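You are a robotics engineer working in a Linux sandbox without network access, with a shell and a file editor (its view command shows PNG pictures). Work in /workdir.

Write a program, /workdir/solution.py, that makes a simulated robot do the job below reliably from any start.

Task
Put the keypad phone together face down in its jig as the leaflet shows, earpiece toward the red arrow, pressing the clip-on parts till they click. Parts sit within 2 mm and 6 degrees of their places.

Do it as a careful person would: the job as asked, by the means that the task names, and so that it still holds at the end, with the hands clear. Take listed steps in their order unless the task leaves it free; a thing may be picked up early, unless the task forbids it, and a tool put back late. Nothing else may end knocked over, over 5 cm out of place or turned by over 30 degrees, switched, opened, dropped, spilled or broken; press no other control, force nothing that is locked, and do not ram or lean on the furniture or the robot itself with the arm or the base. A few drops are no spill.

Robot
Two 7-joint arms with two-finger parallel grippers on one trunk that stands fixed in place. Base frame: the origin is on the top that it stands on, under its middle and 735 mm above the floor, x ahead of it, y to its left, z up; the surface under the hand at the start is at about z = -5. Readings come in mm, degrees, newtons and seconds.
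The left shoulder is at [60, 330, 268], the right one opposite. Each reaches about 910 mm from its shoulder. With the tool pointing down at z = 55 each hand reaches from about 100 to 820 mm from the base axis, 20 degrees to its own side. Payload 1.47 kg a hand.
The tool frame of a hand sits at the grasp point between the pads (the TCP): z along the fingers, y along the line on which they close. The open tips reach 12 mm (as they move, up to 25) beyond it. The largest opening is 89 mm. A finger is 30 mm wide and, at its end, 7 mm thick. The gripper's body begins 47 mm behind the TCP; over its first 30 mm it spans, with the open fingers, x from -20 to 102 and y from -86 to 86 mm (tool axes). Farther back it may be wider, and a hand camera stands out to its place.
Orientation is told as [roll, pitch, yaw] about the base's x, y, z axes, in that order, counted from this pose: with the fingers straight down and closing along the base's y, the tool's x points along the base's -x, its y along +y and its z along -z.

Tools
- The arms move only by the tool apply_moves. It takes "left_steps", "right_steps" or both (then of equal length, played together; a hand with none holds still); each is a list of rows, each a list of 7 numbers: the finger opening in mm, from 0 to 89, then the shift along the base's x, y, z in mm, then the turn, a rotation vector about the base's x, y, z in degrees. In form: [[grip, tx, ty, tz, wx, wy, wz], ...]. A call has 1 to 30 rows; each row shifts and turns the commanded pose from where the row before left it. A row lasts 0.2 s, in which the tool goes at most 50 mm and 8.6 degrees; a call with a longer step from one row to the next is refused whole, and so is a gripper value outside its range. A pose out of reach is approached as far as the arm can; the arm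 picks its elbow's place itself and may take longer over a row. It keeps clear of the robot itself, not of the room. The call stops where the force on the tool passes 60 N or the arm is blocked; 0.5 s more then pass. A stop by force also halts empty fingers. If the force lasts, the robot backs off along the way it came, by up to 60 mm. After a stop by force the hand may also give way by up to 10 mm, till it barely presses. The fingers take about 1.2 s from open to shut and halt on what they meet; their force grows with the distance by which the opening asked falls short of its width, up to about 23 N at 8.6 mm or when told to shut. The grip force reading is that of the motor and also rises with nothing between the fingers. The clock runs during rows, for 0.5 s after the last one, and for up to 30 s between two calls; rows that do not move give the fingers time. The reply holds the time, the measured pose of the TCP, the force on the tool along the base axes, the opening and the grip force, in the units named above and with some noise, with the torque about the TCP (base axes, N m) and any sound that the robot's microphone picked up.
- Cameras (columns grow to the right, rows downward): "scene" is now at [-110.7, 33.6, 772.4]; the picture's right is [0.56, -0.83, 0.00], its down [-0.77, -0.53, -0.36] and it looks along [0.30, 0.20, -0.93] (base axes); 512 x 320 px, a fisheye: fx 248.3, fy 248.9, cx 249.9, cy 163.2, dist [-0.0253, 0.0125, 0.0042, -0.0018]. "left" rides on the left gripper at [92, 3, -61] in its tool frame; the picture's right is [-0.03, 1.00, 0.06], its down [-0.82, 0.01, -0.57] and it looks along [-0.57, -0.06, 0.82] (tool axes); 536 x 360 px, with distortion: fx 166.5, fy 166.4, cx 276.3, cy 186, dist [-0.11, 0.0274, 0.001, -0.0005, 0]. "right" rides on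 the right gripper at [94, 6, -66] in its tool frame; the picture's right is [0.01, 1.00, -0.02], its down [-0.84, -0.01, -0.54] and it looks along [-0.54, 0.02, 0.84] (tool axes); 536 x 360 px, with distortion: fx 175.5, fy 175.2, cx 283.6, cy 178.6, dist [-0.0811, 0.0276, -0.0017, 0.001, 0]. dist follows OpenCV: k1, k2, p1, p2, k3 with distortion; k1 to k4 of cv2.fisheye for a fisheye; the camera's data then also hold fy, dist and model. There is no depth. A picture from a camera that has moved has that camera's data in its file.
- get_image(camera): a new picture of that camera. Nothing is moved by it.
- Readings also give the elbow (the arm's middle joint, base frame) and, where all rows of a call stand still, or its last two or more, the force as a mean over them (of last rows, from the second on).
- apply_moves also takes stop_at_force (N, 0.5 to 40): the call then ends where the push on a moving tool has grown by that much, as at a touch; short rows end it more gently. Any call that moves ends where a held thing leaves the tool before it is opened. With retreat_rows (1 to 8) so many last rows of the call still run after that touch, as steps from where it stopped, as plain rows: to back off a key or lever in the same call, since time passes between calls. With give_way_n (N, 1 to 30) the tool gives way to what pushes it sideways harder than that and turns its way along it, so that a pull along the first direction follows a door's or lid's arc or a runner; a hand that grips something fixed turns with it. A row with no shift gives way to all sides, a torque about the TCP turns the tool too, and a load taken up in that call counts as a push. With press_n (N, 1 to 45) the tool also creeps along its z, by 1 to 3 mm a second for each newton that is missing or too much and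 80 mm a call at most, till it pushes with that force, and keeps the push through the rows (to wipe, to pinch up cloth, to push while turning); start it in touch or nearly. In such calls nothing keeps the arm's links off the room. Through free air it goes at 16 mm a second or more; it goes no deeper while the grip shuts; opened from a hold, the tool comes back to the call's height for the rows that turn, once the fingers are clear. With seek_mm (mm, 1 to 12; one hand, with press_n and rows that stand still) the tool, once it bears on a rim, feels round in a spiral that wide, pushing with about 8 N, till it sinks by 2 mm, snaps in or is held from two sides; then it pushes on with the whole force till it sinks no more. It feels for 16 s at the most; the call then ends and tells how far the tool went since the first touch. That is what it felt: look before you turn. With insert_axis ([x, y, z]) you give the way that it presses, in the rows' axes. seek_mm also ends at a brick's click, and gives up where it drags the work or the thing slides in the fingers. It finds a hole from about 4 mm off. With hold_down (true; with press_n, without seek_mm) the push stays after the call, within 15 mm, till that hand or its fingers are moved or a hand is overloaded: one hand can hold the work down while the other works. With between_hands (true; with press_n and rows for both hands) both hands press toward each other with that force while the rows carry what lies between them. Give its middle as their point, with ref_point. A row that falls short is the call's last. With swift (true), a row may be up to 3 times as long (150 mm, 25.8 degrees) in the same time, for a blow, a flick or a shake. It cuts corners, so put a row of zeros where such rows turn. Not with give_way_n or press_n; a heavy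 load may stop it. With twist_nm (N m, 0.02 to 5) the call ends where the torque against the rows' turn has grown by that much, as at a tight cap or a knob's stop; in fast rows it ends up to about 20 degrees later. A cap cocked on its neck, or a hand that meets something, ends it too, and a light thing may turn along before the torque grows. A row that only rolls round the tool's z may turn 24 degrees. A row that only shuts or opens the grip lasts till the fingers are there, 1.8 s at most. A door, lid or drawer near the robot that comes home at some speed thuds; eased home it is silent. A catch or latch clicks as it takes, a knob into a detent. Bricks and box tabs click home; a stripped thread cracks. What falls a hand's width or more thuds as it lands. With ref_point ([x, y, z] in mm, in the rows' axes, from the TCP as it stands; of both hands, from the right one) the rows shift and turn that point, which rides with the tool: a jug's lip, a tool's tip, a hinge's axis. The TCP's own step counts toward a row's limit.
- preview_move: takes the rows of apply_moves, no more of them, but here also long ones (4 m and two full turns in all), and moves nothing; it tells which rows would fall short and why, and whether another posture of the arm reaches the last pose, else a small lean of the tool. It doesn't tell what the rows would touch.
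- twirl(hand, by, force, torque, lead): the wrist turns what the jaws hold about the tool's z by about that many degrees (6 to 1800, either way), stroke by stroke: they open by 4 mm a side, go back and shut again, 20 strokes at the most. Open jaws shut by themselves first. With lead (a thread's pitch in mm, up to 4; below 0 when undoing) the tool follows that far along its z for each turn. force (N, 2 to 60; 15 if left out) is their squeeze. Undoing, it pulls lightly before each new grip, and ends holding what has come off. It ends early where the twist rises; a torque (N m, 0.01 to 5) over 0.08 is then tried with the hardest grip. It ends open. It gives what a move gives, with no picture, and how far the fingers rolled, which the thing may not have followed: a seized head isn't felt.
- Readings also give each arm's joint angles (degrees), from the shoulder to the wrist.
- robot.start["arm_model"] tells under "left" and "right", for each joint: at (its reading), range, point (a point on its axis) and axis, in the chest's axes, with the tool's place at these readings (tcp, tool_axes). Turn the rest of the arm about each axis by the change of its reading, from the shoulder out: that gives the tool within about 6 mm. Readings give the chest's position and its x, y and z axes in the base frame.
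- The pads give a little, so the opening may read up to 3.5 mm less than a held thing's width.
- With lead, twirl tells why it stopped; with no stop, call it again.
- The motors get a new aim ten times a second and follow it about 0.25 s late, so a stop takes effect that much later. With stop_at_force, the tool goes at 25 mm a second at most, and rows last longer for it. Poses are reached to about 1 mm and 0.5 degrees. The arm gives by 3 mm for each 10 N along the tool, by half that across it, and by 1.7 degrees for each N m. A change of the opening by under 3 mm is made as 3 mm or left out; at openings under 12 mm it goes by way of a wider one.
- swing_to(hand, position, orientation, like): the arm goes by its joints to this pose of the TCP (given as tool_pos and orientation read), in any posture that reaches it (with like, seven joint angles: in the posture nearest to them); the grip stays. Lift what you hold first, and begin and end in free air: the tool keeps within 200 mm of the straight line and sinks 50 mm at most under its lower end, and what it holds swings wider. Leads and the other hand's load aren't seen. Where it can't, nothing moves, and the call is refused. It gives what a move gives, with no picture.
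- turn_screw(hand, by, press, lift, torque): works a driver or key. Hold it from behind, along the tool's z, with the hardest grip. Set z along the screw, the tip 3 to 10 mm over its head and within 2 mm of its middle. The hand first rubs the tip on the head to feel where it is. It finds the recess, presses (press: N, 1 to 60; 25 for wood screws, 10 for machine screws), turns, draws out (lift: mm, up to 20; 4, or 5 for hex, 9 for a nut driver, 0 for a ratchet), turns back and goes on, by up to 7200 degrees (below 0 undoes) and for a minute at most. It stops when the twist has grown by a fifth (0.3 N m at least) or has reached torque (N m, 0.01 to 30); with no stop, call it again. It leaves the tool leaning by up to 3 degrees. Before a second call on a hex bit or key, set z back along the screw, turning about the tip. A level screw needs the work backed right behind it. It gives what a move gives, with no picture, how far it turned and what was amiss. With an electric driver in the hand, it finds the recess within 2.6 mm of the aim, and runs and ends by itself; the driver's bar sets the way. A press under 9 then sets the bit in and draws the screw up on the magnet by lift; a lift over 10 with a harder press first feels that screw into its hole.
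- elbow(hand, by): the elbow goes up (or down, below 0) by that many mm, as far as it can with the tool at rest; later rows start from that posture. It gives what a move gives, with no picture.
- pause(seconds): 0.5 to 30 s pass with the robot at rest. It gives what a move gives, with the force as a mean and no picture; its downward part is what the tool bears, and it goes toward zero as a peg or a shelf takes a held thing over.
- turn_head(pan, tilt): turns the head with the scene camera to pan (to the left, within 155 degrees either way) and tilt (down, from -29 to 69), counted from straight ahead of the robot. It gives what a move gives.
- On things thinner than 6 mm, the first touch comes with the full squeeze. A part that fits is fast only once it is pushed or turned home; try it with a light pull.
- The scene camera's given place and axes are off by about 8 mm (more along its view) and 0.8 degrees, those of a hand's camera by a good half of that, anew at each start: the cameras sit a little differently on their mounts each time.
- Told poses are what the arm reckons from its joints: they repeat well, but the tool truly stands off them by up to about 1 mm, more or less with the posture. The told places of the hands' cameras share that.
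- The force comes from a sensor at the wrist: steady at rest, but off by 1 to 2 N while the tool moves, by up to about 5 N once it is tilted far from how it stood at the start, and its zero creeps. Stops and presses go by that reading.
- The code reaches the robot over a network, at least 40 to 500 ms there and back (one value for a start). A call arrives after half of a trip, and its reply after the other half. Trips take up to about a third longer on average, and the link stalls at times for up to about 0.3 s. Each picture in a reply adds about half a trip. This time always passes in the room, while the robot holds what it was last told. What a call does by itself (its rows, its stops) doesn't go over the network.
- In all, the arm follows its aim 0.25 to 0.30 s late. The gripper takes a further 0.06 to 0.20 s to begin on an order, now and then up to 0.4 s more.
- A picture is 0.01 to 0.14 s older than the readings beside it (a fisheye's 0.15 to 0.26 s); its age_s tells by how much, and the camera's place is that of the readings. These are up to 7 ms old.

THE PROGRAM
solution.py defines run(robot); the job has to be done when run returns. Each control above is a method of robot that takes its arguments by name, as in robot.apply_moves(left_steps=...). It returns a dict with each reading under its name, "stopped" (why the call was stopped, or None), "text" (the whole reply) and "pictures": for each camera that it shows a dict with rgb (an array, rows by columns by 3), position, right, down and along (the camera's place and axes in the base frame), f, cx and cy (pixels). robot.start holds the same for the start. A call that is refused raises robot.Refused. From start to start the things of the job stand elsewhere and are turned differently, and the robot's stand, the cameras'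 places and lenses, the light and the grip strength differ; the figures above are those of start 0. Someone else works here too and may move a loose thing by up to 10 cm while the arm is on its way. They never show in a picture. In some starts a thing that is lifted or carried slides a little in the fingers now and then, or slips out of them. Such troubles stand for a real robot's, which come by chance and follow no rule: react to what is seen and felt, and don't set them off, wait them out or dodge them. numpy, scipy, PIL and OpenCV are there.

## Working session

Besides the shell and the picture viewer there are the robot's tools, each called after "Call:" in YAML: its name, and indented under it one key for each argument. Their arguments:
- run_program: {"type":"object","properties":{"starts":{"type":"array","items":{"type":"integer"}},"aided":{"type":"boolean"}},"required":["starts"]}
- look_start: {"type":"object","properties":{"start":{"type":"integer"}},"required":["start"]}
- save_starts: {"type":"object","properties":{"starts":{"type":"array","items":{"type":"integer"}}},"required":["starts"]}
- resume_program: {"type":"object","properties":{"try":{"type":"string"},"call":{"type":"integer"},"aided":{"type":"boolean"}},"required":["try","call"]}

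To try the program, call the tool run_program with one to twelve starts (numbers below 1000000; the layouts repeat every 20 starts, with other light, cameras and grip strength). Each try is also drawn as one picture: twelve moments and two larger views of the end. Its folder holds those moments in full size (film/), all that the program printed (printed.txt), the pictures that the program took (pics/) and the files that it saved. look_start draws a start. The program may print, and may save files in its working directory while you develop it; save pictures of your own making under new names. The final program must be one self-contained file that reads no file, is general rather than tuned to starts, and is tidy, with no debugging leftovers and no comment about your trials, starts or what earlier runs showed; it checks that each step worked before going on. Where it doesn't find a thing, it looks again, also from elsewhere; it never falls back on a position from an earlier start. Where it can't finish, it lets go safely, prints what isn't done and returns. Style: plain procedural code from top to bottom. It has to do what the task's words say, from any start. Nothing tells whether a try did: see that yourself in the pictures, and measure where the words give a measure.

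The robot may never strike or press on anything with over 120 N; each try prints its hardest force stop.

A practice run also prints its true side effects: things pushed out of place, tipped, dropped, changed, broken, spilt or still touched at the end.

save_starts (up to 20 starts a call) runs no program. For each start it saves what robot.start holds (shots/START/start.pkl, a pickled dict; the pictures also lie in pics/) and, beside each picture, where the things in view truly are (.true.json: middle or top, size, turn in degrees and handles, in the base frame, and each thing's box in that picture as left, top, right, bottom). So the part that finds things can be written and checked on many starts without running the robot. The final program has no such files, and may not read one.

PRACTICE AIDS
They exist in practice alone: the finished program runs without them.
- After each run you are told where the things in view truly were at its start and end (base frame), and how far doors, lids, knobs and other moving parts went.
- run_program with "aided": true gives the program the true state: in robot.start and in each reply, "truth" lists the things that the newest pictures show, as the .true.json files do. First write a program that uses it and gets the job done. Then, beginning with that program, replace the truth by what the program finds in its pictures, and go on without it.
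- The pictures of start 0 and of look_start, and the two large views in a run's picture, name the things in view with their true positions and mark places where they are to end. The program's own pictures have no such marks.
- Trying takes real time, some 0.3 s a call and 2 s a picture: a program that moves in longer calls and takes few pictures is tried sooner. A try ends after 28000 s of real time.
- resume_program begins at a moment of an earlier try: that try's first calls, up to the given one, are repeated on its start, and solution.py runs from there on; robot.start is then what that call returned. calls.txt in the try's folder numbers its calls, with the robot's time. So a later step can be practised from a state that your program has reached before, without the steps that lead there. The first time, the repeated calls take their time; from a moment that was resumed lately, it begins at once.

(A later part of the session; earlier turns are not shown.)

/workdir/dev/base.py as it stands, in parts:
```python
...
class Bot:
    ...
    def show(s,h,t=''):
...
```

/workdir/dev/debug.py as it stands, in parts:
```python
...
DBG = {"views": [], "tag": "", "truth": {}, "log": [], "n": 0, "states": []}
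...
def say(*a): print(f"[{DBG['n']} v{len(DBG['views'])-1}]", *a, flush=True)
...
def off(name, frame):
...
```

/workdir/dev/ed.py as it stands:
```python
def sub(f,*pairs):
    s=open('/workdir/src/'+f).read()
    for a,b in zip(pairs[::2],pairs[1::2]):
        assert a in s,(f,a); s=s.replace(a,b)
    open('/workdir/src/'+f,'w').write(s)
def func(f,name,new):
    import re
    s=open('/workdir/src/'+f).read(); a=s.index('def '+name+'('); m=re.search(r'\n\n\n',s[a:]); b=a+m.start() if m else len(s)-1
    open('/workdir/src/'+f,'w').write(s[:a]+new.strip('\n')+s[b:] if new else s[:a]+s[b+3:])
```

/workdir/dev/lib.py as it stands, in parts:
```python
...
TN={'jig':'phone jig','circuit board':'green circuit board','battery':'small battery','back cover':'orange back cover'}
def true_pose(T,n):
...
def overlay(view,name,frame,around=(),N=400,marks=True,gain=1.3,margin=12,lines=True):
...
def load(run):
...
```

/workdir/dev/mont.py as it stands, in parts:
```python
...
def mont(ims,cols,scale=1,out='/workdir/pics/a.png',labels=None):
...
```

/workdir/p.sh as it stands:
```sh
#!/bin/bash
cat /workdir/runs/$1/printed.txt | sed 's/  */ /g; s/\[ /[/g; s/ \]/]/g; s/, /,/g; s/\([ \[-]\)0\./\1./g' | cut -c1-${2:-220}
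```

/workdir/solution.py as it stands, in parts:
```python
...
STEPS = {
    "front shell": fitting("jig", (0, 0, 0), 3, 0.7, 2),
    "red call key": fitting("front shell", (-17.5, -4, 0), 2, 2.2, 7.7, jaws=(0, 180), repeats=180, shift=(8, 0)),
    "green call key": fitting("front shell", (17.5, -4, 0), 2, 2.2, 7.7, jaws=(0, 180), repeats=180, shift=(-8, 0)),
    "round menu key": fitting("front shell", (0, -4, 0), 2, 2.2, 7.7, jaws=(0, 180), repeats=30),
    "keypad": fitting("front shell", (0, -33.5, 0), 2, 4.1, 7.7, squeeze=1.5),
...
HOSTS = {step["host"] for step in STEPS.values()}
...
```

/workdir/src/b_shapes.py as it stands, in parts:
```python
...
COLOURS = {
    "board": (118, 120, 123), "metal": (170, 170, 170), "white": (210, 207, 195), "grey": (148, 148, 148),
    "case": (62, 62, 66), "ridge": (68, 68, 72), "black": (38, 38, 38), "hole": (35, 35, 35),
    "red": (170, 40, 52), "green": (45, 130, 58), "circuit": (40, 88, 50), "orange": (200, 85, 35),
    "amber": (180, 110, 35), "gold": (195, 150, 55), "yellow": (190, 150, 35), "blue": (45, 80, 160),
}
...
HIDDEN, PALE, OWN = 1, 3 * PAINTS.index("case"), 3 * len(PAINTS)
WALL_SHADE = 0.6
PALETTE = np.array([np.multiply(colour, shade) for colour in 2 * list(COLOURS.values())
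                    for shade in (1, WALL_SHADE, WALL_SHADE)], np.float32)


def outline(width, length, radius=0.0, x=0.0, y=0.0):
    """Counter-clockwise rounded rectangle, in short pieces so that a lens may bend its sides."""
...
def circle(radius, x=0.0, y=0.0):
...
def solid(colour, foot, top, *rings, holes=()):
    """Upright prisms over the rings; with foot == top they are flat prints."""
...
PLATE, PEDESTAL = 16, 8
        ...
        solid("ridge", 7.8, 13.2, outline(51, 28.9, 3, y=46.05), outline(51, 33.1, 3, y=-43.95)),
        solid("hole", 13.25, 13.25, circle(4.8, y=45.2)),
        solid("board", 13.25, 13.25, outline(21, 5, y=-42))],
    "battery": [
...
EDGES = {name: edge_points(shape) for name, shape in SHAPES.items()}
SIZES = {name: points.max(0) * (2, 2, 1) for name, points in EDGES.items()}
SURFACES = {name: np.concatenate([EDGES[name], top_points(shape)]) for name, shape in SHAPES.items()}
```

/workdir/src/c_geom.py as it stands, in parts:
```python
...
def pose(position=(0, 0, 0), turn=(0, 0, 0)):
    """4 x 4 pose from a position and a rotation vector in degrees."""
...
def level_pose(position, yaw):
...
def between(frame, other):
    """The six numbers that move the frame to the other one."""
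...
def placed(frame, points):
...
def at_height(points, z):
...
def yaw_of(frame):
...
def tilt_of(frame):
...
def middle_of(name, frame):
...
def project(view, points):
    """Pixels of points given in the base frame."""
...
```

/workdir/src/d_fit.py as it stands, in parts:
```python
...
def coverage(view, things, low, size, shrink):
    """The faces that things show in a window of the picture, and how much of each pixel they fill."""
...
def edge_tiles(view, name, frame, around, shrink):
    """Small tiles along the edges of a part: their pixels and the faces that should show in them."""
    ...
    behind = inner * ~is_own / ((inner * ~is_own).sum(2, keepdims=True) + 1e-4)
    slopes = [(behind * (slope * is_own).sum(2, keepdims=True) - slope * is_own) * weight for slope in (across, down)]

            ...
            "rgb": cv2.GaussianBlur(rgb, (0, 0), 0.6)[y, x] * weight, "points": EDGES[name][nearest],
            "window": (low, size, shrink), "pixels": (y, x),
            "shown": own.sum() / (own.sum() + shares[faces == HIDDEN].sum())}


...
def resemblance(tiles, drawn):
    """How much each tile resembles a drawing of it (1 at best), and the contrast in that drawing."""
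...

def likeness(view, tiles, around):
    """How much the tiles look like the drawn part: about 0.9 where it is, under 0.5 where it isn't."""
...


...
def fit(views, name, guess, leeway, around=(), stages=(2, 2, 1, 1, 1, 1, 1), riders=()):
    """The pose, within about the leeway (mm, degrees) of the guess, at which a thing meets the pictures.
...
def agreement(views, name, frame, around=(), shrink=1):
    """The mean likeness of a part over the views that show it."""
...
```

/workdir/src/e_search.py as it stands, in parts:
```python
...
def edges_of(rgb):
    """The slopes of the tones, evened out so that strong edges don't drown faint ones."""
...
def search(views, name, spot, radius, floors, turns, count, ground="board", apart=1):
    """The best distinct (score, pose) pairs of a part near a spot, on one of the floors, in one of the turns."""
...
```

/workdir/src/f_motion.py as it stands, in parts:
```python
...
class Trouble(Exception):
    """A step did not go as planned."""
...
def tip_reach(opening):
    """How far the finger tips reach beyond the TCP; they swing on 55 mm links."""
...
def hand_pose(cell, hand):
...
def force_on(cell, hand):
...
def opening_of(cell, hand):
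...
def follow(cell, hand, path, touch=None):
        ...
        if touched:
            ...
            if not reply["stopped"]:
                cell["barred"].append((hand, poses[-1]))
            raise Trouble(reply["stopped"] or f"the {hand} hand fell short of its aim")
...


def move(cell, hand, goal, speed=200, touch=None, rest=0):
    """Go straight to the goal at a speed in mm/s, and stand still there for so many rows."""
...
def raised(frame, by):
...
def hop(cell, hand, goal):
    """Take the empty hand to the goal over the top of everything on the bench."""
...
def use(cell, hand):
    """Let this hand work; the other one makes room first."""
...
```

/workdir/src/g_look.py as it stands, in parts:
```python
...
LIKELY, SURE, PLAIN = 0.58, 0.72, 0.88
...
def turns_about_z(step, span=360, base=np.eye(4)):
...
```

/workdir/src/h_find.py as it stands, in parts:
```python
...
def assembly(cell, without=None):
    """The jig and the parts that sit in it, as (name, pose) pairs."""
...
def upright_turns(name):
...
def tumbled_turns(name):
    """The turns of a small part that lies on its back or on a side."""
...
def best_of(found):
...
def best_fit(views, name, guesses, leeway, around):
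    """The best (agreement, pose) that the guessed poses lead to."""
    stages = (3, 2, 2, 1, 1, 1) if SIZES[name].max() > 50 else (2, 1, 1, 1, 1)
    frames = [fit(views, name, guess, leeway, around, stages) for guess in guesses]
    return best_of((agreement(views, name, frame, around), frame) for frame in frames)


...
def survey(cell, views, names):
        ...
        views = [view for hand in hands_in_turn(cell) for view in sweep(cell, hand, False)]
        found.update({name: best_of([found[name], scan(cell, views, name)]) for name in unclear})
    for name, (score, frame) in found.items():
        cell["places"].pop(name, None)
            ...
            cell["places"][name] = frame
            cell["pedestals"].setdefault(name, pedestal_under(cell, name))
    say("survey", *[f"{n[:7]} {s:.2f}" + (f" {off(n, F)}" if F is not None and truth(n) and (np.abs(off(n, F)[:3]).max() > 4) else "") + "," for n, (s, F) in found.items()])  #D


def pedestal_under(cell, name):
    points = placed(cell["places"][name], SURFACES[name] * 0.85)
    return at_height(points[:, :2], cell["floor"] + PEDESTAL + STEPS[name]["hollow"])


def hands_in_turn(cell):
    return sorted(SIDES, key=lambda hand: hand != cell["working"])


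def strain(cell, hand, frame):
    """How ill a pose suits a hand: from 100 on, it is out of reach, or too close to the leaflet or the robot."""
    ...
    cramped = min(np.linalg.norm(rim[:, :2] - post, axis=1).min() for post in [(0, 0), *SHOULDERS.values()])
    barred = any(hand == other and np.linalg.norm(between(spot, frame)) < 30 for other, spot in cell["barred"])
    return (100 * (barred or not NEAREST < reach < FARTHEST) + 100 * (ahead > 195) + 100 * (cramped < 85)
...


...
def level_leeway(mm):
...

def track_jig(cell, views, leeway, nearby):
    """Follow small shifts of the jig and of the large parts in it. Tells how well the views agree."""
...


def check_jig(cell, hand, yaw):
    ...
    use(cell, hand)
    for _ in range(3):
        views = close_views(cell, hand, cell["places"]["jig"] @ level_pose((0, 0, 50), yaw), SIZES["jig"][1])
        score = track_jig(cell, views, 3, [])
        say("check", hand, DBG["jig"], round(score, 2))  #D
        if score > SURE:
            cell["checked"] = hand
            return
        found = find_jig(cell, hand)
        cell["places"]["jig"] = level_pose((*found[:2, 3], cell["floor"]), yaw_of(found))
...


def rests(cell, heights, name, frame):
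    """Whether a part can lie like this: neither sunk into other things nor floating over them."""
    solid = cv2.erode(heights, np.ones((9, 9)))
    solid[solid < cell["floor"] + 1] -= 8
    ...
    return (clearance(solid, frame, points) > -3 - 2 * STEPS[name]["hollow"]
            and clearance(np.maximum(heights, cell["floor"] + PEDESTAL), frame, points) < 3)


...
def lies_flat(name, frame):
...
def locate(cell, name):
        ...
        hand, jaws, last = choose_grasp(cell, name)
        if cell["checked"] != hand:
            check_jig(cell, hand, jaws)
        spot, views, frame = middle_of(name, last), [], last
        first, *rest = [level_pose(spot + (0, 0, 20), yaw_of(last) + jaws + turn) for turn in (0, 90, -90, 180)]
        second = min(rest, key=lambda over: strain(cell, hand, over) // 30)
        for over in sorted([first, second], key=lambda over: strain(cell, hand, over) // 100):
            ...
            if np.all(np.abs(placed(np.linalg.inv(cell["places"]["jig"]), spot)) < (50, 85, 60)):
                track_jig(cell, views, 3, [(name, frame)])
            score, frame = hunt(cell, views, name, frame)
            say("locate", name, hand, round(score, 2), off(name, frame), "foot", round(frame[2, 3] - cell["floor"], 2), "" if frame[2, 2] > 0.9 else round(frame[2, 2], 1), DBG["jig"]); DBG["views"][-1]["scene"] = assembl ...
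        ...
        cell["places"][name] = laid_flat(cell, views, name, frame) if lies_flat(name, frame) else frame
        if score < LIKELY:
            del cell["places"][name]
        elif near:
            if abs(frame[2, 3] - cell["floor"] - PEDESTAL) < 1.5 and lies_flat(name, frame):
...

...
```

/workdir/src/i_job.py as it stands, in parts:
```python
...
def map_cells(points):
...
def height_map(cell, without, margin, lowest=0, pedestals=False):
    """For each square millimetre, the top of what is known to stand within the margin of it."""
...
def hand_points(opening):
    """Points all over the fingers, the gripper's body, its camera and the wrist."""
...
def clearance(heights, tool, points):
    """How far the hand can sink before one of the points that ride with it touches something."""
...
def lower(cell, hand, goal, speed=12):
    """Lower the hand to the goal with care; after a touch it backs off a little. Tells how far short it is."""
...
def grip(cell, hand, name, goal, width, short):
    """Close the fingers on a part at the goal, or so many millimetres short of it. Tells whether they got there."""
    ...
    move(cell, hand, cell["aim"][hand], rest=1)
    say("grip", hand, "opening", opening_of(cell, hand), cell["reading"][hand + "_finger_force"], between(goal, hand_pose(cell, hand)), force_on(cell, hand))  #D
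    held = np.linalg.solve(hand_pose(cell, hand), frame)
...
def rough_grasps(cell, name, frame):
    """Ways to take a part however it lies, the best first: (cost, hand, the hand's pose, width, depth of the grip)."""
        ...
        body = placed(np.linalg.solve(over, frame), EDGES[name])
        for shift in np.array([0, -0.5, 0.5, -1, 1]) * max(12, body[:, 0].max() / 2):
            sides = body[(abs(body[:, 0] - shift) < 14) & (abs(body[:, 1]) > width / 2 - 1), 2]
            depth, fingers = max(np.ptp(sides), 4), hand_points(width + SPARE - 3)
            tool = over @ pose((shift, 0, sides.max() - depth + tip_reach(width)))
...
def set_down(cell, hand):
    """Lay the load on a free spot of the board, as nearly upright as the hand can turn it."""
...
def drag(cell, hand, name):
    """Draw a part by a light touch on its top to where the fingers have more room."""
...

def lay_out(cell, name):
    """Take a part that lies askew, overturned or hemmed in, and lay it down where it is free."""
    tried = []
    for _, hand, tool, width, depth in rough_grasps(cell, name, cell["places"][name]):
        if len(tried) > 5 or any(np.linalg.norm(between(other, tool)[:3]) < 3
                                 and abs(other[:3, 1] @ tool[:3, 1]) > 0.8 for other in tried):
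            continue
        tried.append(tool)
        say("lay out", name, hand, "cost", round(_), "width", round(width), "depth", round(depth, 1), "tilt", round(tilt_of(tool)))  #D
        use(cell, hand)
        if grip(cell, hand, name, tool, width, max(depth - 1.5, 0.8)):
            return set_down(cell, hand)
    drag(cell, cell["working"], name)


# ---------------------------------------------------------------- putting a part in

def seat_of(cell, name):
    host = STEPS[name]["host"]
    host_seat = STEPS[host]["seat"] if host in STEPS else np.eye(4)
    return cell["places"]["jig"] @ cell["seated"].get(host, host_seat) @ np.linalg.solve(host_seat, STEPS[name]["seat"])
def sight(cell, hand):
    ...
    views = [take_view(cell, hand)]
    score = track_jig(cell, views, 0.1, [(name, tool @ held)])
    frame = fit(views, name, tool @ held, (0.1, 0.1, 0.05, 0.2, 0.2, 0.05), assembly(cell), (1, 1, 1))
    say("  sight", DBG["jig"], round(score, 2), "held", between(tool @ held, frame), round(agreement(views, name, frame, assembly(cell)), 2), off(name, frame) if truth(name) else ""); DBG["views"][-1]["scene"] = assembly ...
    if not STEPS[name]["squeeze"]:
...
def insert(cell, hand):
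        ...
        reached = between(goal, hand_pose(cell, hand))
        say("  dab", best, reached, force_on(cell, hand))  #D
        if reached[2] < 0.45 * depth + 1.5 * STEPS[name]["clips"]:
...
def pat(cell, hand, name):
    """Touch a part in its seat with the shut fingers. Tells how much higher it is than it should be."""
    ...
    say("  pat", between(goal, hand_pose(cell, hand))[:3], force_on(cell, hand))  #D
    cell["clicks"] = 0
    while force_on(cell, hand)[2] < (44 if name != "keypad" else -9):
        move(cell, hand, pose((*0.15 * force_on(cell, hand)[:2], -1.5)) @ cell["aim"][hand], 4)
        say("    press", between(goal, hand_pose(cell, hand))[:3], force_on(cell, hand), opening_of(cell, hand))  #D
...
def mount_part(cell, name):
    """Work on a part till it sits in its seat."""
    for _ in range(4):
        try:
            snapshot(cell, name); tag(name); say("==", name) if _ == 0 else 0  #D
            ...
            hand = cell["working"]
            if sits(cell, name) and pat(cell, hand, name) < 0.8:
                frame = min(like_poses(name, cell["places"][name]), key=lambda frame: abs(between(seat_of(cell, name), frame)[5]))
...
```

Call:
resume_program:
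  try: "019_start24"
  call: 636
  aided: true

```text
start 24: the program ran to its end; ended at 1393 s after 154 calls; force stops 0; side effects: the hand isn't clear of kp frame; picture: runs/020_start24/film.png
truly, at the start (base frame, mm): front shell middle [275.0, 137.0, 21.0], turned 96.0 degrees; display middle [226.0, 223.0, 19.0], turned -93.0 degrees; keypad middle [301.0, 227.0, 19.0], turned -82.0 degrees; round menu key middle [223.0, 294.0, 19.0], turned -87.0 degrees; green call key middle [278.0, 297.0, 19.0], turned -87.0 degrees; red call key middle [333.0, 299.0, 19.0], turned -87.0 degrees; earpiece middle [364.0, 232.0, 18.0], turned 103.0 degrees; green circuit board middle [279.0, -86.0, 17.0], turned 78.0 degrees; camera middle [398.0, -81.0, 19.0], turned 111.0 degrees; ringer speaker middle [415.0, -146.0, 18.0], turned -113.0 degrees; rear frame middle [284.0, -179.0, 22.0], turned -97.0 degrees; small battery middle [412.0, -239.0, 19.0], turned 177.0 degrees; orange back cover middle [292.0, -271.0, 20.0], turned 92.0 degrees; keypad phone leaflet middle [589.0, 36.0, 129.0], turned -89.0 degrees; phone jig middle [315.0, 23.0, 17.0], turned -87.0 degrees; keypad phone parts board middle [320.0, 23.0, 11.0], turned -87.0 degrees
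truly, at the end (base frame, mm): front shell middle [348.0, 46.0, 29.0], turned -96.0 degrees; green circuit board middle [347.0, 47.0, 33.0], turned -96.0 degrees; camera middle [392.0, 42.0, 38.0], turned -92.0 degrees; ringer speaker middle [305.0, 51.0, 36.0], turned 83.0 degrees; rear frame middle [337.0, -45.0, 14.0], turned -100.0 degrees; small battery middle [419.0, -254.0, 19.0], turned 173.0 degrees; orange back cover middle [297.0, -279.0, 20.0], turned 88.0 degrees; keypad phone parts board middle [344.0, 13.0, 11.0], turned -91.0 degrees; phone jig middle [348.0, 46.0, 17.0], turned -96.0 degrees; keypad phone leaflet middle [593.0, 35.0, 129.0], turned -90.0 degrees
                                                                                                                                                                                                                                                                                                                                                                                                                                                                                                                                                                                                                                                                                                                                                                                                                                                                                                                                                                                                                                                                                                                                                                                                                                                                                                                                                                                                                                                                                                                                                                                                                                                                                                                                                                           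                                                                                                                                                                                                                                                                                                                                                                                                                                                                                                                                                                                                                                                                                                                                                                                               real 418 cpu 115 views 33
```

```bash
cd /workdir && ./p.sh 020_start24 | head -90
```

```text
[636 v-1] == rear frame
[640 v1] near .15 [12.6 44. 23.3 2.9 6.3 .]
[640 v1] locate rear frame left .62 [10.8 88.8 17.2 2.7 3.5 .] foot 16.91 jig [-3.93 .45 -1.25] [.28 -.26 -.28]
[644 v3] near .51 [11.1 90.3 17.2 2.3 8.6 .]
[644 v3] locate rear frame left .53 [11.6 90.6 14.6 -177.7 6.7 .] foot 14.37 jig [-.11 .62 2.16] [.24 -.27 -.26]
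[648 v5] near .32 [10.4 90.2 12.7 -177.6 .7 .]
[648 v5] locate rear frame left .35 [10.2 89.4 14.5 2.2 10.2 .] foot 14.29 jig [-1.31 1.86 .95] [.24 -.27 -.24]
[662 v11] survey rear fr .76,
[666 v13] check right jig [-1.72 1.78 -1.99] [.25 -.19 -.31] .28
[668 v14] find_jig [.49 .43 .36 .36 .31 .31] [.94 .85 .52 .53 .5 .5] [.6 -.7 .3 -.7 .1 .]
[672 v16] check right jig [-.49 -.6 -.11] [-.32 -.78 -.19] .9
[676 v18] near .61 [-.1 -.3 .8 -.7 .2 .]
[676 v18] locate rear frame right .61 [-.1 -.3 .8 -.7 .2 .] foot .46 
[680 v20] near .68 [-.1 -.5 1. -.5 .5 .]
[680 v20] locate rear frame right .68 [-.1 -.5 1. -.5 .5 .] foot .65 
[680 v20] lay out rear frame right cost 38 width 56 depth 7.8 tilt 0
[685 v20] blocked 7.9
[685 v20] lay out rear frame right cost 42 width 56 depth 7.8 tilt 0
[690 v20] blocked 8.1
[690 v20] drag rear frame [5.66 -5.66] 33
[701 v22] near .63 [-.1 -.4 1. -.7 .3 .]
[701 v22] locate rear frame right .63 [-.1 -.4 1. -.7 .3 .] foot .59 
[705 v24] near .69 [-. -.5 1.1 -.6 .5 .]
[705 v24] locate rear frame right .69 [-. -.5 1.1 -.6 .5 .] foot .72 
[705 v24] lay out rear frame right cost 38 width 56 depth 7.8 tilt 0
[710 v24] blocked 8.1
[710 v24] lay out rear frame right cost 42 width 56 depth 7.8 tilt 0
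[715 v24] blocked 8.3
[715 v24] drag rear frame [5.66 -5.66] 33
[726 v26] near .63 [-.3 .1 1. . .4 .]
[726 v26] locate rear frame right .63 [-.3 .1 1. . .4 .] foot .62 
[730 v28] near .69 [-.3 -. 1.2 .1 .5 .]
[730 v28] locate rear frame right .69 [-.3 -. 1.2 .1 .5 .] foot .78 
[735 v28] blocked 7.7
[735 v28] lay out rear frame right cost 33 width 56 depth 7.8 tilt 0
[740 v28] blocked 8.2
[740 v28] lay out rear frame right cost 38 width 56 depth 7.8 tilt 0
[745 v28] blocked 8.1
[745 v28] lay out rear frame right cost 42 width 56 depth 7.8 tilt 0
[750 v28] blocked 8.1
[750 v28] drag rear frame [5.66 -5.66] 33
[761 v30] near .64 [-.1 .1 1.2 . .3 .]
[761 v30] locate rear frame right .64 [-.1 .1 1.2 . .3 .] foot .81 
[765 v32] near .7 [-.1 -.2 1.2 .2 .4 .]
[765 v32] locate rear frame right .7 [-.1 -.2 1.2 .2 .4 .] foot .8 
[770 v32] blocked 7.7
[770 v32] lay out rear frame right cost 33 width 56 depth 7.8 tilt 0
[775 v32] blocked 8.0
[775 v32] lay out rear frame right cost 38 width 56 depth 7.8 tilt 0
[780 v32] blocked 8.1
[780 v32] lay out rear frame right cost 42 width 56 depth 7.8 tilt 0
[785 v32] blocked 8.0
[785 v32] drag rear frame [5.66 -5.66] 33
Traceback (most recent call last):
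 File "solution.py",line 1431,in run
 try: _run(Spy(robot))
 File "solution.py",line 1386,in run
 if resume(cell): return assemble(cell) #D
 File "solution.py",line 1394,in assemble
 mount_part(cell,name)
 File "solution.py",line 1365,in mount_part
 raise Trouble(f"the {name} isn't in its seat")
<run_path>.Trouble: the rear frame isn't in its seat
 real 418 cpu 115 views 33
```

```bash
cd /workdir && cat > /tmp/t.py <<'EOF'
exec(open('/workdir/dev/lib.py').read())
D=load('018_start24'); D0=pickle.load(open('runs/013_start24/dbg.pkl','rb')); T0=D0['truth']
B0=true_pose(T0,'keypad phone parts board')
ims=[]
for i in (28,29,31,32):
    v=D['views'][i]; T=v['truth']; M=true_pose(T,'keypad phone parts board')@np.linalg.inv(B0)
    # plan view at pedestal top
    eye,al=v['pose'][:3,3],v['pose'][:3,2]; z=15.7; c=eye+al*0.6*(z-eye[2])/al[2]; c[2]=z
    N=560;k=2; s=(np.arange(N)-N/2)/k; P=c+np.dstack([*np.meshgrid(-s,-s)[::-1],np.zeros((N,N))])
    im=cv2.remap(v['rgb'],project(v,P).astype(np.float32),None,cv2.INTER_CUBIC); im=np.clip(im*1.5,0,255).astype(np.uint8)
    for n in STEPS:
        F=M@true_pose(T0,n); q=placed(F,at_height(outline(*SIZES[n][:2]*0.6),0))
        cv2.polylines(im,[np.round((N/2-(q[:,1::-1]-c[1::-1])*k)*16).astype(np.int32)],True,(255,0,0),1,cv2.LINE_AA,4)
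    ims.append(im)
mont(ims,2)
EOF
python3 /tmp/t.py
```

```text
(no output)
```

View /workdir/pics/a.png

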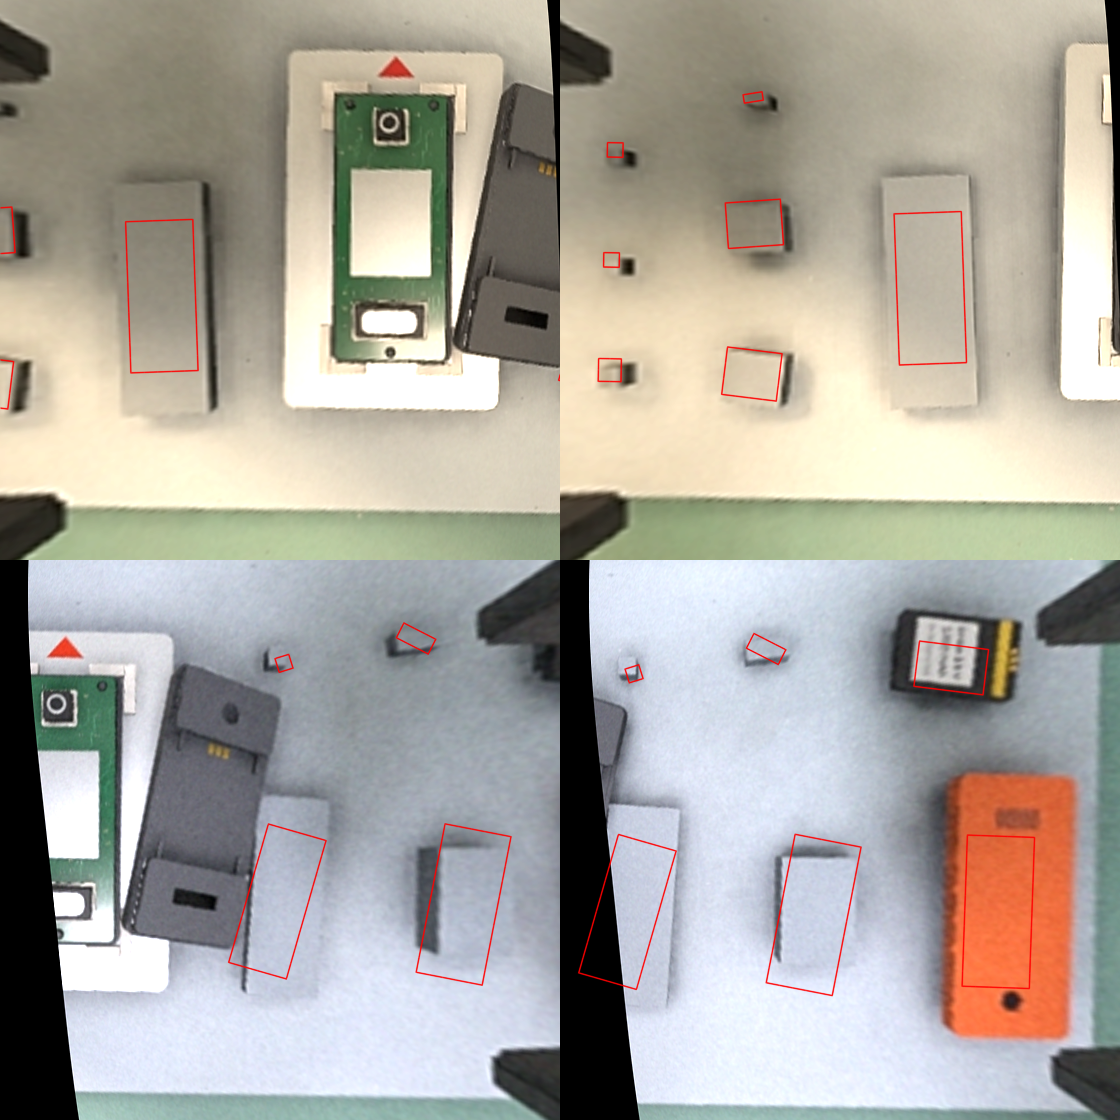

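```bash
cd /workdir && cat > /tmp/t.py <<'EOF'
exec(open('/workdir/dev/lib.py').read())
FLAT=np.array([np.multiply(colour, shade) for colour in 2 * list(COLOURS.values()) for shade in (1, .85, .85)], np.float32)
def lk(view,tiles,around,mode):
    match, contrast = resemblance(tiles, tiles["shares"] @ PALETTE[tiles["faces"]])
    if mode>=1:
        m2, c2 = resemblance(tiles, tiles["shares"] @ FLAT[tiles["faces"]])
        contrast=np.minimum(contrast,c2)
        if mode>=2: match=np.maximum(match,m2)
    pale = (tiles["shares"] * (tiles["faces"] % OWN >= PALE)[:, None]).max((1, 2)) < 0.2
    match = np.maximum(match, -0.8 * match * pale)
    faces, shares = coverage(view, around, *tiles["window"])
    rival, _ = resemblance(tiles, np.tensordot(shares, PALETTE[faces], (0, 0))[tiles["pixels"]] * tiles["weight"])
    match -= np.maximum(rival - np.maximum(match, 0.3), 0)
    return np.average(match, weights=np.minimum(contrast, 0.15) ** 2) * min(1, 0.4 + tiles["shown"])
for run,idx in (('015_start24',None),('016_start24',None),('018_start24',(1,2,4,9,11,18,20,22)),('019_start24',(17,18,20,22)),('020_start24',(18,20))):
    D=load(run)
    for i,v in enumerate(D['views']):
        if 'scene' in v and (idx is None or i in idx):
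            *A,(n,F)=v['scene']; r=[]
            for G in (F,F@level_pose((0,0,0),180)):
                t=edge_tiles(v,n,G,A,1); r+=[lk(v,t,A,m) if t else 0 for m in (0,1,2)]
            if r[0]<0.85 or n in('rear frame','front shell'): print(run[:3],i,n[:9],np.array(r[:3 if STEPS[n]['repeats']<360 else 6]))
EOF
python3 /tmp/t.py
```

```text
015 25 front she [0.83 0.83 0.84 0.56 0.56 0.57]
015 27 front she [0.96 0.96 0.96 0.66 0.67 0.67]
015 28 front she [0.87 0.88 0.88 0.54 0.55 0.56]
015 30 front she [0.97 0.97 0.98 0.65 0.66 0.66]
015 33 red call  [0.64 0.69 0.78]
015 44 green cal [0.73 0.83 0.84]
015 47 green cal [0.5  0.73 0.77]
015 51 round men [0.62 0.84 0.92]
015 52 round men [0.79 0.82 0.87]
015 57 keypad [0.41 0.41 0.43 0.39 0.44 0.46]
015 59 keypad [0.84 0.84 0.84 0.84 0.84 0.84]
016 1 display [0.66 0.7  0.75 0.27 0.28 0.31]
016 3 display [0.68 0.69 0.72 0.3  0.31 0.35]
016 10 display [0.8  0.82 0.86 0.48 0.45 0.48]
016 12 display [0.85 0.83 0.87 0.46 0.42 0.45]
016 13 display [0.71 0.67 0.83 0.41 0.37 0.51]
016 15 display [0.79 0.78 0.78 0.52 0.51 0.51]
016 25 earpiece [0.74 0.74 0.74]
016 27 earpiece [0.7 0.7 0.7]
016 29 earpiece [0.4  0.4  0.42]
016 31 earpiece [0.7 0.7 0.7]
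018 2 circuit b [0.68 0.68 0.68 0.37 0.37 0.38]
018 4 circuit b [0.78 0.78 0.78 0.43 0.43 0.43]
018 9 ringer sp [0.8  0.8  0.83]
018 22 rear fram [0.76 0.77 0.8  0.53 0.57 0.6 ]
019 17 rear fram [0.73 0.74 0.77 0.52 0.55 0.58]
019 18 rear fram [0.65 0.79 0.8  0.46 0.59 0.6 ]
019 20 rear fram [0.69 0.73 0.76 0.57 0.65 0.68]
019 22 rear fram [0.75 0.8  0.82 0.61 0.66 0.67]
020 18 rear fram [0.58 0.57 0.6  0.42 0.45 0.48]
020 20 rear fram [0.78 0.75 0.75 0.64 0.62 0.62]
```

```bash
cd /workdir && cat > /tmp/t.py <<'EOF'
exec(open('/workdir/dev/lib.py').read())
ims=[]
for run,i in (('015_start24',59),('015_start24',56),('020_start24',18),('016_start24',27)):
    v=load(run)['views'][i]; S=v['scene']
    ims+=[overlay(v,*S[-1],S[:-1],N=300,lines=l,gain=1.2,margin=15,marks=False) for l in (0,1)]
mont(ims,4)
EOF
python3 /tmp/t.py
```

```text
(no output)
```

View /workdir/pics/a.png

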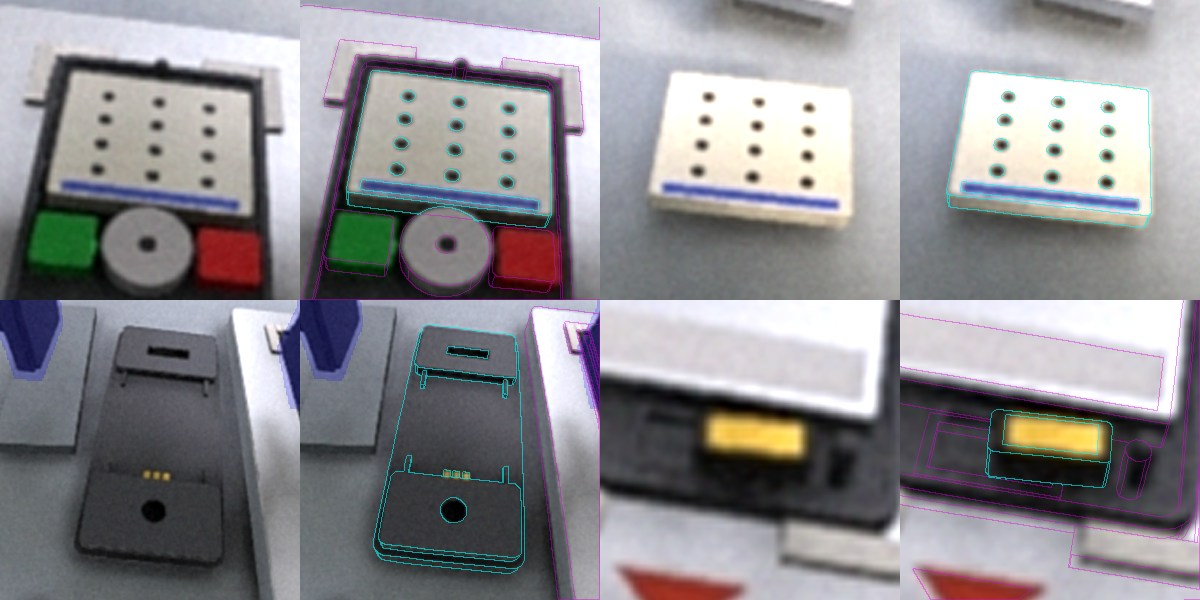

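```bash
cd /workdir && cat > /tmp/e.py <<'EOF'
exec(open('/workdir/dev/ed.py').read())
sub('b_shapes.py','''circle(4.8, y=45.2)),
        solid("board", 13.25, 13.25, outline(21, 5, y=-42))],''','''circle(4.8, y=45.2))],''',
'''PALETTE = np.array([np.multiply(colour, shade) for colour in 2 * list(COLOURS.values())
                    for shade in (1, WALL_SHADE, WALL_SHADE)], np.float32)
''','''PALETTE, FLAT_PALETTE = (np.array([np.multiply(colour, shade) for colour in 2 * list(COLOURS.values())
                                   for shade in (1, wall, wall)], np.float32) for wall in (WALL_SHADE, 0.85))
''')
func('d_fit.py','likeness','''
def sketch(view, things, tiles):
    """The window that the tiles come from, as the things should make it look."""
    faces, shares = coverage(view, things, *tiles["window"])
    return np.tensordot(shares, PALETTE[faces], (0, 0))


def likeness(view, tiles, around):
    """How much the tiles look like the drawn part: about 0.9 where it is, under 0.5 where it isn't."""
    (shaded, _), (flat, contrast) = (resemblance(tiles, tiles["shares"] @ palette[tiles["faces"]])
                                     for palette in (PALETTE, FLAT_PALETTE))
    # Sun, shade and glare can reverse an edge between two pale faces.
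    pale = (tiles["shares"] * (tiles["faces"] % OWN >= PALE)[:, None]).max((1, 2)) < 0.2
    match = np.max([shaded, flat, -0.8 * flat * pale], 0)
    # Edges that are better explained without the part speak against it.
    rival, _ = resemblance(tiles, sketch(view, around, tiles)[tiles["pixels"]] * tiles["weight"])
    match -= np.maximum(rival - np.maximum(match, 0.3), 0)
    return np.average(match, weights=np.minimum(contrast, 0.15) ** 2) * min(1, 0.4 + tiles["shown"])
''')
sub('d_fit.py','''"window": (low, size, shrink), "pixels": (y, x),''','''"window": (low, size, shrink), "pixels": (y, x), "picture": rgb, "clear": clear > 0.99,''')
open('/workdir/src/e_search.py','a').write('''

def right_way_round(views, name, frame, around):
    """Of a pose and the one turned end for end, the one whose markings the pictures show."""
    poses, vote = [frame, frame @ level_pose((0, 0, 0), 180)], 0
    for view in views if STEPS[name]["repeats"] == 360 else []:
        tiles = edge_tiles(view, name, frame, around, 1)
        if tiles:
            this, that = (edges_of(sketch(view, [*around, (name, guess)], tiles))[tiles["clear"]] for guess in poses)
            vote += ((edges_of(tiles["picture"])[tiles["clear"]] - 0.3 * (this + that)) * (this - that)).sum()
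            DBG["vote"] = vote / ((this - that) ** 2).sum()  #D
    return poses[int(vote < 0)]
''')
EOF
python3 /tmp/e.py; cat > /tmp/t.py <<'EOF'
exec(open('/workdir/dev/lib.py').read())
import collections
R=collections.defaultdict(list)
for run in ('014_start25','015_start24','016_start24','019_start24','020_start24'):
    D=load(run)
    for i,v in enumerate(D['views'][:65]):
        if 'scene' in v:
            *A,(n,F)=v['scene']; DBG['truth']=v['truth']
            if STEPS[n]['repeats']==360 and np.abs(off(n,F)[:4]).max()<4: right_way_round([v],n,F,A); R[n].append(DBG['vote'])
for n,r in R.items(): print('close',n,len(r),np.sort(r)[:5],np.median(r).round(2))
R=collections.defaultdict(list)
for d in sorted(glob.glob('runs/013*')):
    D=load(os.path.basename(d))
    for v in D['views']:
        if v['tag']!='out': continue
        for n in STEPS:
            if STEPS[n]['repeats']==360 and TN.get(n,n) in v['truth']:
                F=true_pose(v['truth'],n); px=np.round(project(v,placed(F,EDGES[n]))).astype(int)
                if px.min()<0 or px[:,0].max()>535 or px[:,1].max()>359 or v['clear'][px[:,1],px[:,0]].mean()<.9: continue
                F=fit([v],n,F,(2,2,1,1,1,3),(),(1,1)); right_way_round([v],n,F,[]); R[n].append(DBG['vote'])
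for n,r in R.items(): print('far',n,len(r),np.sort(r)[:5],np.median(r).round(2))
EOF
python3 /tmp/t.py
```

```text
close front shell 4 [0.3  0.4  0.42 0.46] 0.41
close keypad 3 [-0.05  0.38  0.53] 0.38
close display 4 [0.18 0.24 0.27 0.32] 0.26
close rear frame 17 [0.34 0.45 0.46 0.48 0.48] 0.51
far circuit board 34 [-0.05  0.01  0.02  0.03  0.05] 0.3
far battery 37 [0.34 0.39 0.39 0.39 0.4 ] 0.43
far rear frame 32 [-0.15 -0.14 -0.12 -0.1  -0.02] 0.52
far back cover 29 [0.08 0.13 0.13 0.16 0.17] 0.31
far front shell 32 [0.13 0.19 0.19 0.21 0.22] 0.34
far keypad 42 [-0.14  0.02  0.27  0.28  0.29] 0.38
far display 36 [0.08 0.11 0.19 0.21 0.22] 0.34
```

```bash
cd /workdir && cat > /tmp/e.py <<'EOF'
exec(open('/workdir/dev/ed.py').read())
sub('e_search.py','''            DBG["vote"] = vote / ((this - that) ** 2).sum()  #D\n''','')
sub('h_find.py','''    frames = [fit(views, name, guess, leeway, around, stages) for guess in guesses]''',
'''    frames = [right_way_round(views, name, fit(views, name, guess, leeway, around, stages), around)
              for guess in guesses]''')
func('h_find.py','scan','''
def aim_of(cell, view):
    """The middle of what a view shows of the bench."""
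    eye, along = view["pose"][:3, 3], view["pose"][:3, 2]
    return eye + along * 0.7 * (cell["floor"] + PEDESTAL - eye[2]) / along[2]


def scan(cell, views, name):
    """The best (agreement, pose) of a part that stands on a pedestal anywhere in the views."""
    floors, found = [cell["floor"] + PEDESTAL], []
    rough = [(*pair, view) for view in views
             for pair in search([view], name, aim_of(cell, view), 150, floors, upright_turns(name), 2)]
    for _, frame, view in sorted(rough, key=lambda entry: -entry[0])[:5]:
        guesses = search([view], name, frame[:3, 3], SIZES[name][0] / 2, floors, upright_turns(name), 2)
        found.append(best_fit([view], name, [guess for _, guess in guesses], (4, 4, 2, 1, 1, 8), assembly(cell)))
        if found[-1][0] > PLAIN:
            break
    return best_of(found)
''')
sub('h_find.py','''        found.update({name: best_of([found[name], scan(cell, views, name)]) for name in unclear})
''','''    for name in unclear:
        found[name] = best_of([found[name], *(hunt(cell, [view], name, aim_of(cell, view), 150) for view in views)])
''')
func('h_find.py','pedestal_under','''
def pedestal_under(cell, name):
    """Points on the top of the pedestal that a part stands on; the long ones run along the board."""
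    size, frame = SIZES[name], cell["places"][name]
    frame = level_pose(frame[:3, 3], yaw_of(cell["bench"] if size[1] > 100 else frame))
    half = np.maximum(0.6 * size, size - 14) / 2 - 1
    spots = list(product(*(np.linspace(-reach, reach, int(reach) + 1) for reach in half[:2]), [0]))
    return at_height(placed(frame, spots)[:, :2], cell["floor"] + PEDESTAL + STEPS[name]["hollow"])
''')
func('h_find.py','hunt','''
def judged(cell, views, name, guesses, leeway):
    """The best (agreement, pose) that a search's results lead to; a pose in which nothing can lie counts less."""
    score, frame = best_fit(views, name, [guess for _, guess in guesses], leeway, assembly(cell))
    return score * (1 if rests(cell, name, frame) else 0.7), frame


def hunt(cell, views, name, spot, radius):
    """The best (agreement, pose) of a part that lies anyhow about a spot."""
    heights, found = height_map(cell, name, 2), []
    leans = [pose(turn=np.multiply(axis, size)) for axis in [(1, 0, 0), (0, 1, 0)] for size in (-24, -11, 11, 24)]
    rough = [(*pair, ground) for turns, count in [(upright_turns(name), 3), (tumbled_turns(name), 2)]
             for ground in ("board", "case")
             for pair in search(views[:1], name, spot, radius, cell["floor"] + np.r_[12, 2, 22], turns, count, ground)]
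    for _, frame, ground in sorted(rough, key=lambda entry: -entry[0]):
        under = heights[map_cells(placed(frame, SURFACES[name]))]
        floors = np.arange(under.min() - 8, max(under.max(), cell["floor"] + PEDESTAL) + 3, 2)
        guesses = search(views, name, middle_of(name, frame), 12, floors, [frame, *(frame @ leans)], 2, ground, 0.25)
        found.append(judged(cell, views, name, guesses, (4, 4, 4, 9, 9, 9)))
        say("     ", ground, round(_, 2), round(found[-1][0], 2), off(name, found[-1][1]), round(found[-1][1][2, 2], 1)) if DBG.get("verbose") else 0  #D
        if found[-1][0] > PLAIN:
            break
    return best_of(found)


def measure(cell, views, name, last):
    """The best (agreement, pose) of a part, where it was last or lying anyhow about there."""
    spot, floor = middle_of(name, last), placed(last, EDGES[name])[:, 2].min()
    near = judged(cell, views, name, search(views, name, spot, 10, [floor], turns_about_z(3, 12, last), 1),
                  (4, 4, 4, 3, 3, 8))
    if near[0] > SURE and lies_flat(name, near[1]):
        return near
    say("  near", round(near[0], 2), off(name, near[1]))  #D
    return best_of([near, hunt(cell, views, name, spot, 60)])
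''')
sub('h_find.py','def rests(cell, heights, name, frame):','def rests(cell, name, frame):','''    solid = cv2.erode(heights, np.ones((9, 9)))''','''    heights = height_map(cell, name, 2)
    solid = cv2.erode(heights, np.ones((9, 9)))''',
'''            and clearance(np.maximum(heights, cell["floor"] + PEDESTAL), frame, points) < 3)''','''            and clearance(height_map(cell, name, 2, PEDESTAL, True), frame, points) < 3)''',
'''                track_jig(cell, views, 3, [(name, frame)])
            score, frame = hunt(cell, views, name, frame)''','''                track_jig(cell, views, 3, [(name, frame)])
            score, frame = measure(cell, views, name, frame)''')
func('h_find.py','track_jig','''
def track_jig(cell, views, leeway, nearby, needed=0.5):
    """Follow small shifts of the jig and of the large parts in it. Tells whether the views show it there."""
    around = [pair for pair in assembly(cell) if pair[0] not in HOSTS] + nearby
    riders = [pair for pair in assembly(cell, "jig") if pair[0] in HOSTS]
    jig = fit(views, "jig", cell["places"]["jig"], level_leeway(leeway), around, (3, 2, 1, 1, 1)[2 * (leeway < 1):],
              riders)
    last, cell["places"]["jig"] = cell["places"]["jig"], jig
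    DBG["jig"] = f"jig {agreement(views, 'jig', jig, assembly(cell, 'jig') + nearby):.2f} {between(last, jig)[[0, 1, 5]].round(1)}"  #D
    if agreement(views, "jig", jig, assembly(cell, "jig") + nearby) < needed:
        cell["places"]["jig"], cell["checked"] = last, None
        return False
    for name, _ in riders[-1:]:
        frame = fit(views, name, jig @ cell["seated"][name], level_leeway(min(leeway, 0.05)),
                    assembly(cell, name) + nearby, (1, 1))
        cell["seated"][name] = np.linalg.solve(jig, frame)
    return True
''')
sub('h_find.py','''        score = track_jig(cell, views, 3, [])
        say("check", hand, DBG["jig"], round(score, 2))  #D
        if score > SURE:
            cell["checked"] = hand
            return
''','''        if track_jig(cell, views, 3, [], SURE):
            say("check", hand, DBG["jig"])  #D
            cell["checked"] = hand
            return
        say("check failed", hand, DBG["jig"])  #D
''','''        if score < LIKELY:
            del cell["places"][name]
        elif near:''','''        if cell["checked"] != hand:
            cell["places"][name] = frame if score > LIKELY else last
        elif score < LIKELY:
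            del cell["places"][name]
        elif near:''','''    for _ in range(3):
        if name not in''','''    for _ in range(4):
        if name not in''')
sub('i_job.py','''    score = track_jig(cell, views, 0.1, [(name, tool @ held)])
''','''    if not track_jig(cell, views, 0.1, [(name, tool @ held)]):
        raise Trouble("the jig has been moved")
''','''DBG["jig"], round(score, 2), "held", between(tool @ held, frame),''','''DBG["jig"], "held", between(tool @ held, frame).round(1),''',
'''        for shift in np.array([0, -0.5, 0.5, -1, 1]) * max(12, body[:, 0].max() / 2):
            sides = body[(abs(body[:, 0] - shift) < 14) & (abs(body[:, 1]) > width / 2 - 1), 2]
''','''        body = body[abs(body[:, 1]) > width / 2 - 1]
        for shift in np.linspace(-1, 1, 9) * (body[:, 0].max() + 7):
            sides = body[abs(body[:, 0] - shift) < 14, 2]
''',
'''    say("grip", hand, "opening", opening_of(cell, hand), cell["reading"][hand + "_finger_force"], between(goal, hand_pose(cell, hand)), force_on(cell, hand))  #D''',
'''    say("grip", hand, opening_of(cell, hand), between(goal, hand_pose(cell, hand))[:3].round(1), np.linalg.norm(force_on(cell, hand)).round())  #D''',
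'''say("  dab", best, reached, force_on(cell, hand))''','''say("  dab", best, reached[:3].round(1))''',
'''    drag(cell, cell["working"], name)''','''    push(cell, name)''')
func('i_job.py','drag','''
def push(cell, name):
    """Push a part with the shut fingers to where they have more room to take it."""
    frame, heights, options = cell["places"][name], height_map(cell, name, 2, pedestals=True), []
    solid, fingers = cv2.erode(heights, np.ones((7, 7))), hand_points(0)
    for way in turns_about_z(45, 360, level_pose(middle_of(name, frame), yaw_of(frame))):
        body = placed(np.linalg.solve(way, frame), EDGES[name])
        tool = way @ pose((0, body[:, 1].min() - 10, body[:, 2].min() + tip_reach(0)))
        for length in (8, 20, 45):
            shifts = [pose(step * way[:3, 1]) for step in np.linspace(0, length, 5)]
            lift = max(0, *(0.5 - clearance(heights, shift @ tool, fingers) for shift in shifts))
            depth = body[body[:, 1] < body[:, 1].min() + 2, 2].max() - body[:, 2].min() - lift
            room = [min(0, clearance(solid, shift @ frame, EDGES[name])) for shift in shifts]
            grasps = [grasp[0] for grasp in rough_grasps(cell, name, shifts[-1] @ frame)]
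            cost = min(grasps, default=100) + 40 * max(2 - depth, 0) + 30 * (room[0] - min(room)) + length / 4
            options += [(cost + strain(cell, hand, start) + 15 * (hand != cell["working"]), hand, start,
                         pose((length + 2.5) * way[:3, 1]))
                        for hand in SIDES for start in (tool @ level_pose((0, 0, lift), yaw) for yaw in (0, 180))]
    _, hand, start, shift = min(options, key=lambda option: option[0])
    say("push", name, hand, shift[:2, 3], "cost", round(_))  #D
    use(cell, hand)
    cell["grip"][hand] = 0
    cell["barred"].append((hand, start, 5))
    hop(cell, hand, raised(start, 20))
    lower(cell, hand, start)
    move(cell, hand, shift @ cell["aim"][hand], 10, touch=4)
    cell["places"][name] = pose((hand_pose(cell, hand) - start)[:3, 3] * (1, 1, 0)) @ frame
    move(cell, hand, pose(2 * -shift[:3, 3] / np.linalg.norm(shift[:3, 3])) @ cell["aim"][hand], 10)
    move(cell, hand, raised(cell["aim"][hand], 20), 25)
''')
func('i_job.py','lay_out','''
def lay_out(cell, name):
    """Take a part that lies askew, overturned or hemmed in, and lay it down where it is free."""
    for _ in range(5):
        grasps = rough_grasps(cell, name, cell["places"][name])
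        if not grasps:
            break
        _, hand, tool, width, depth = grasps[0]
        say("lay out", name, hand, "cost", round(_), "width", round(width), "depth", round(depth, 1), "tilt", round(tilt_of(tool)))  #D
        use(cell, hand)
        if grip(cell, hand, name, tool, width, max(depth - 1.5, 0.8)):
            return set_down(cell, hand)
        cell["barred"] += [(either, tool @ level_pose((0, 0, 0), yaw), 5) for either in SIDES for yaw in (0, 180)]
    push(cell, name)
''')
sub('f_motion.py','cell["barred"].append((hand, poses[-1]))','cell["barred"].append((hand, poses[-1], 30))')
sub('h_find.py','''    barred = any(hand == other and np.linalg.norm(between(spot, frame)) < 30 for other, spot in cell["barred"])''',
'''    barred = any(hand == other and np.linalg.norm((frame - spot) * (20, 20, 20, 1)) < span
                 for other, spot, span in cell["barred"])''')
func('i_job.py','pat','''
def press(cell, hand):
    """Press down harder and harder, giving way to the sides, till there is a click."""
    for _ in range(30):
        force = force_on(cell, hand)
        if cell["clicks"] or force[2] > HARDEST_PRESS:
            break
        move(cell, hand, pose((*0.15 * force[:2], -1.5)) @ cell["aim"][hand], 4)
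    say("    press", _, force_on(cell, hand))  #D


def pat_home(cell, hand, name):
    """Feel the height of a part in its seat, and press it if it clips on. Tells whether it is home."""
    step = STEPS[name]
    spot = *np.divide(step["shift"], 4), step["pat"] + tip_reach(0)
    spots = [seat_of(cell, name) @ level_pose(spot, yaw) for yaw in (0, 180)]
    goal = min(spots, key=lambda spot: strain(cell, hand, spot) + abs(between(cell["aim"][hand], spot)[5]) / 60)
    cell["grip"][hand] = 0
    hop(cell, hand, raised(goal, 10))
    move(cell, hand, raised(goal, -3), 5, touch=4)
    if step["clips"] and not cell["clicks"]:
        say("  pat", between(goal, hand_pose(cell, hand))[:3].round(1))  #D
        press(cell, hand)
        move(cell, hand, raised(goal, 5), 15)
        move(cell, hand, raised(goal, -3), 5, touch=4)
    excess = between(goal, hand_pose(cell, hand))[2]
    say("  pat", between(goal, hand_pose(cell, hand))[:3].round(1))  #D
    move(cell, hand, raised(goal, 10), 15)
    return excess < 0.9 or (step["clips"] and cell["clicks"] > 0)
''')
sub('i_job.py','''# ---------------------------------------------------------------- putting a part in
''','''# ---------------------------------------------------------------- putting a part in

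HARDEST_PRESS = 48

''','pat(cell, hand, name) < 0.8','pat_home(cell, hand, name)','''    for _ in range(4):
        try:''','''    cell["clicks"] = 0
    for _ in range(7):
        try:''')
EOF
python3 /tmp/e.py; ./build.sh dev; cat > /tmp/t.py <<'EOF'
exec(open('/workdir/dev/lib.py').read())
D=load('020_start24'); C=pickle.loads(D['states'][-1][2]); n='rear frame'; C['barred']=[]
DBG['truth']=D['views'][-1]['truth']
t=time.time(); s,F=measure(C,D['views'][-2:],n,C['places'][n]); print(s,off(n,F),time.time()-t); C['places'][n]=F
print(pedestal_under(C,'battery').shape, [round(g[0]) for g in rough_grasps(C,n,F)])
t=time.time()
try: push(C,n)
except KeyError as e: print(e,time.time()-t)
EOF
python3 /tmp/t.py
```

```text
1496 solution.py
0.81327033 [-0.1 -0.4  0.8  0.2  0.4  0. ] 0.42830491065979004
(264, 3) [34, 34, 38, 39, 42, 43, 47, 48, 50, 51, 52, 54, 55, 59, 60, 63, 65, 73]
[0 v-1] push rear frame right [-18.39 -12.96] cost 115
'reading' 0.5140368938446045
```

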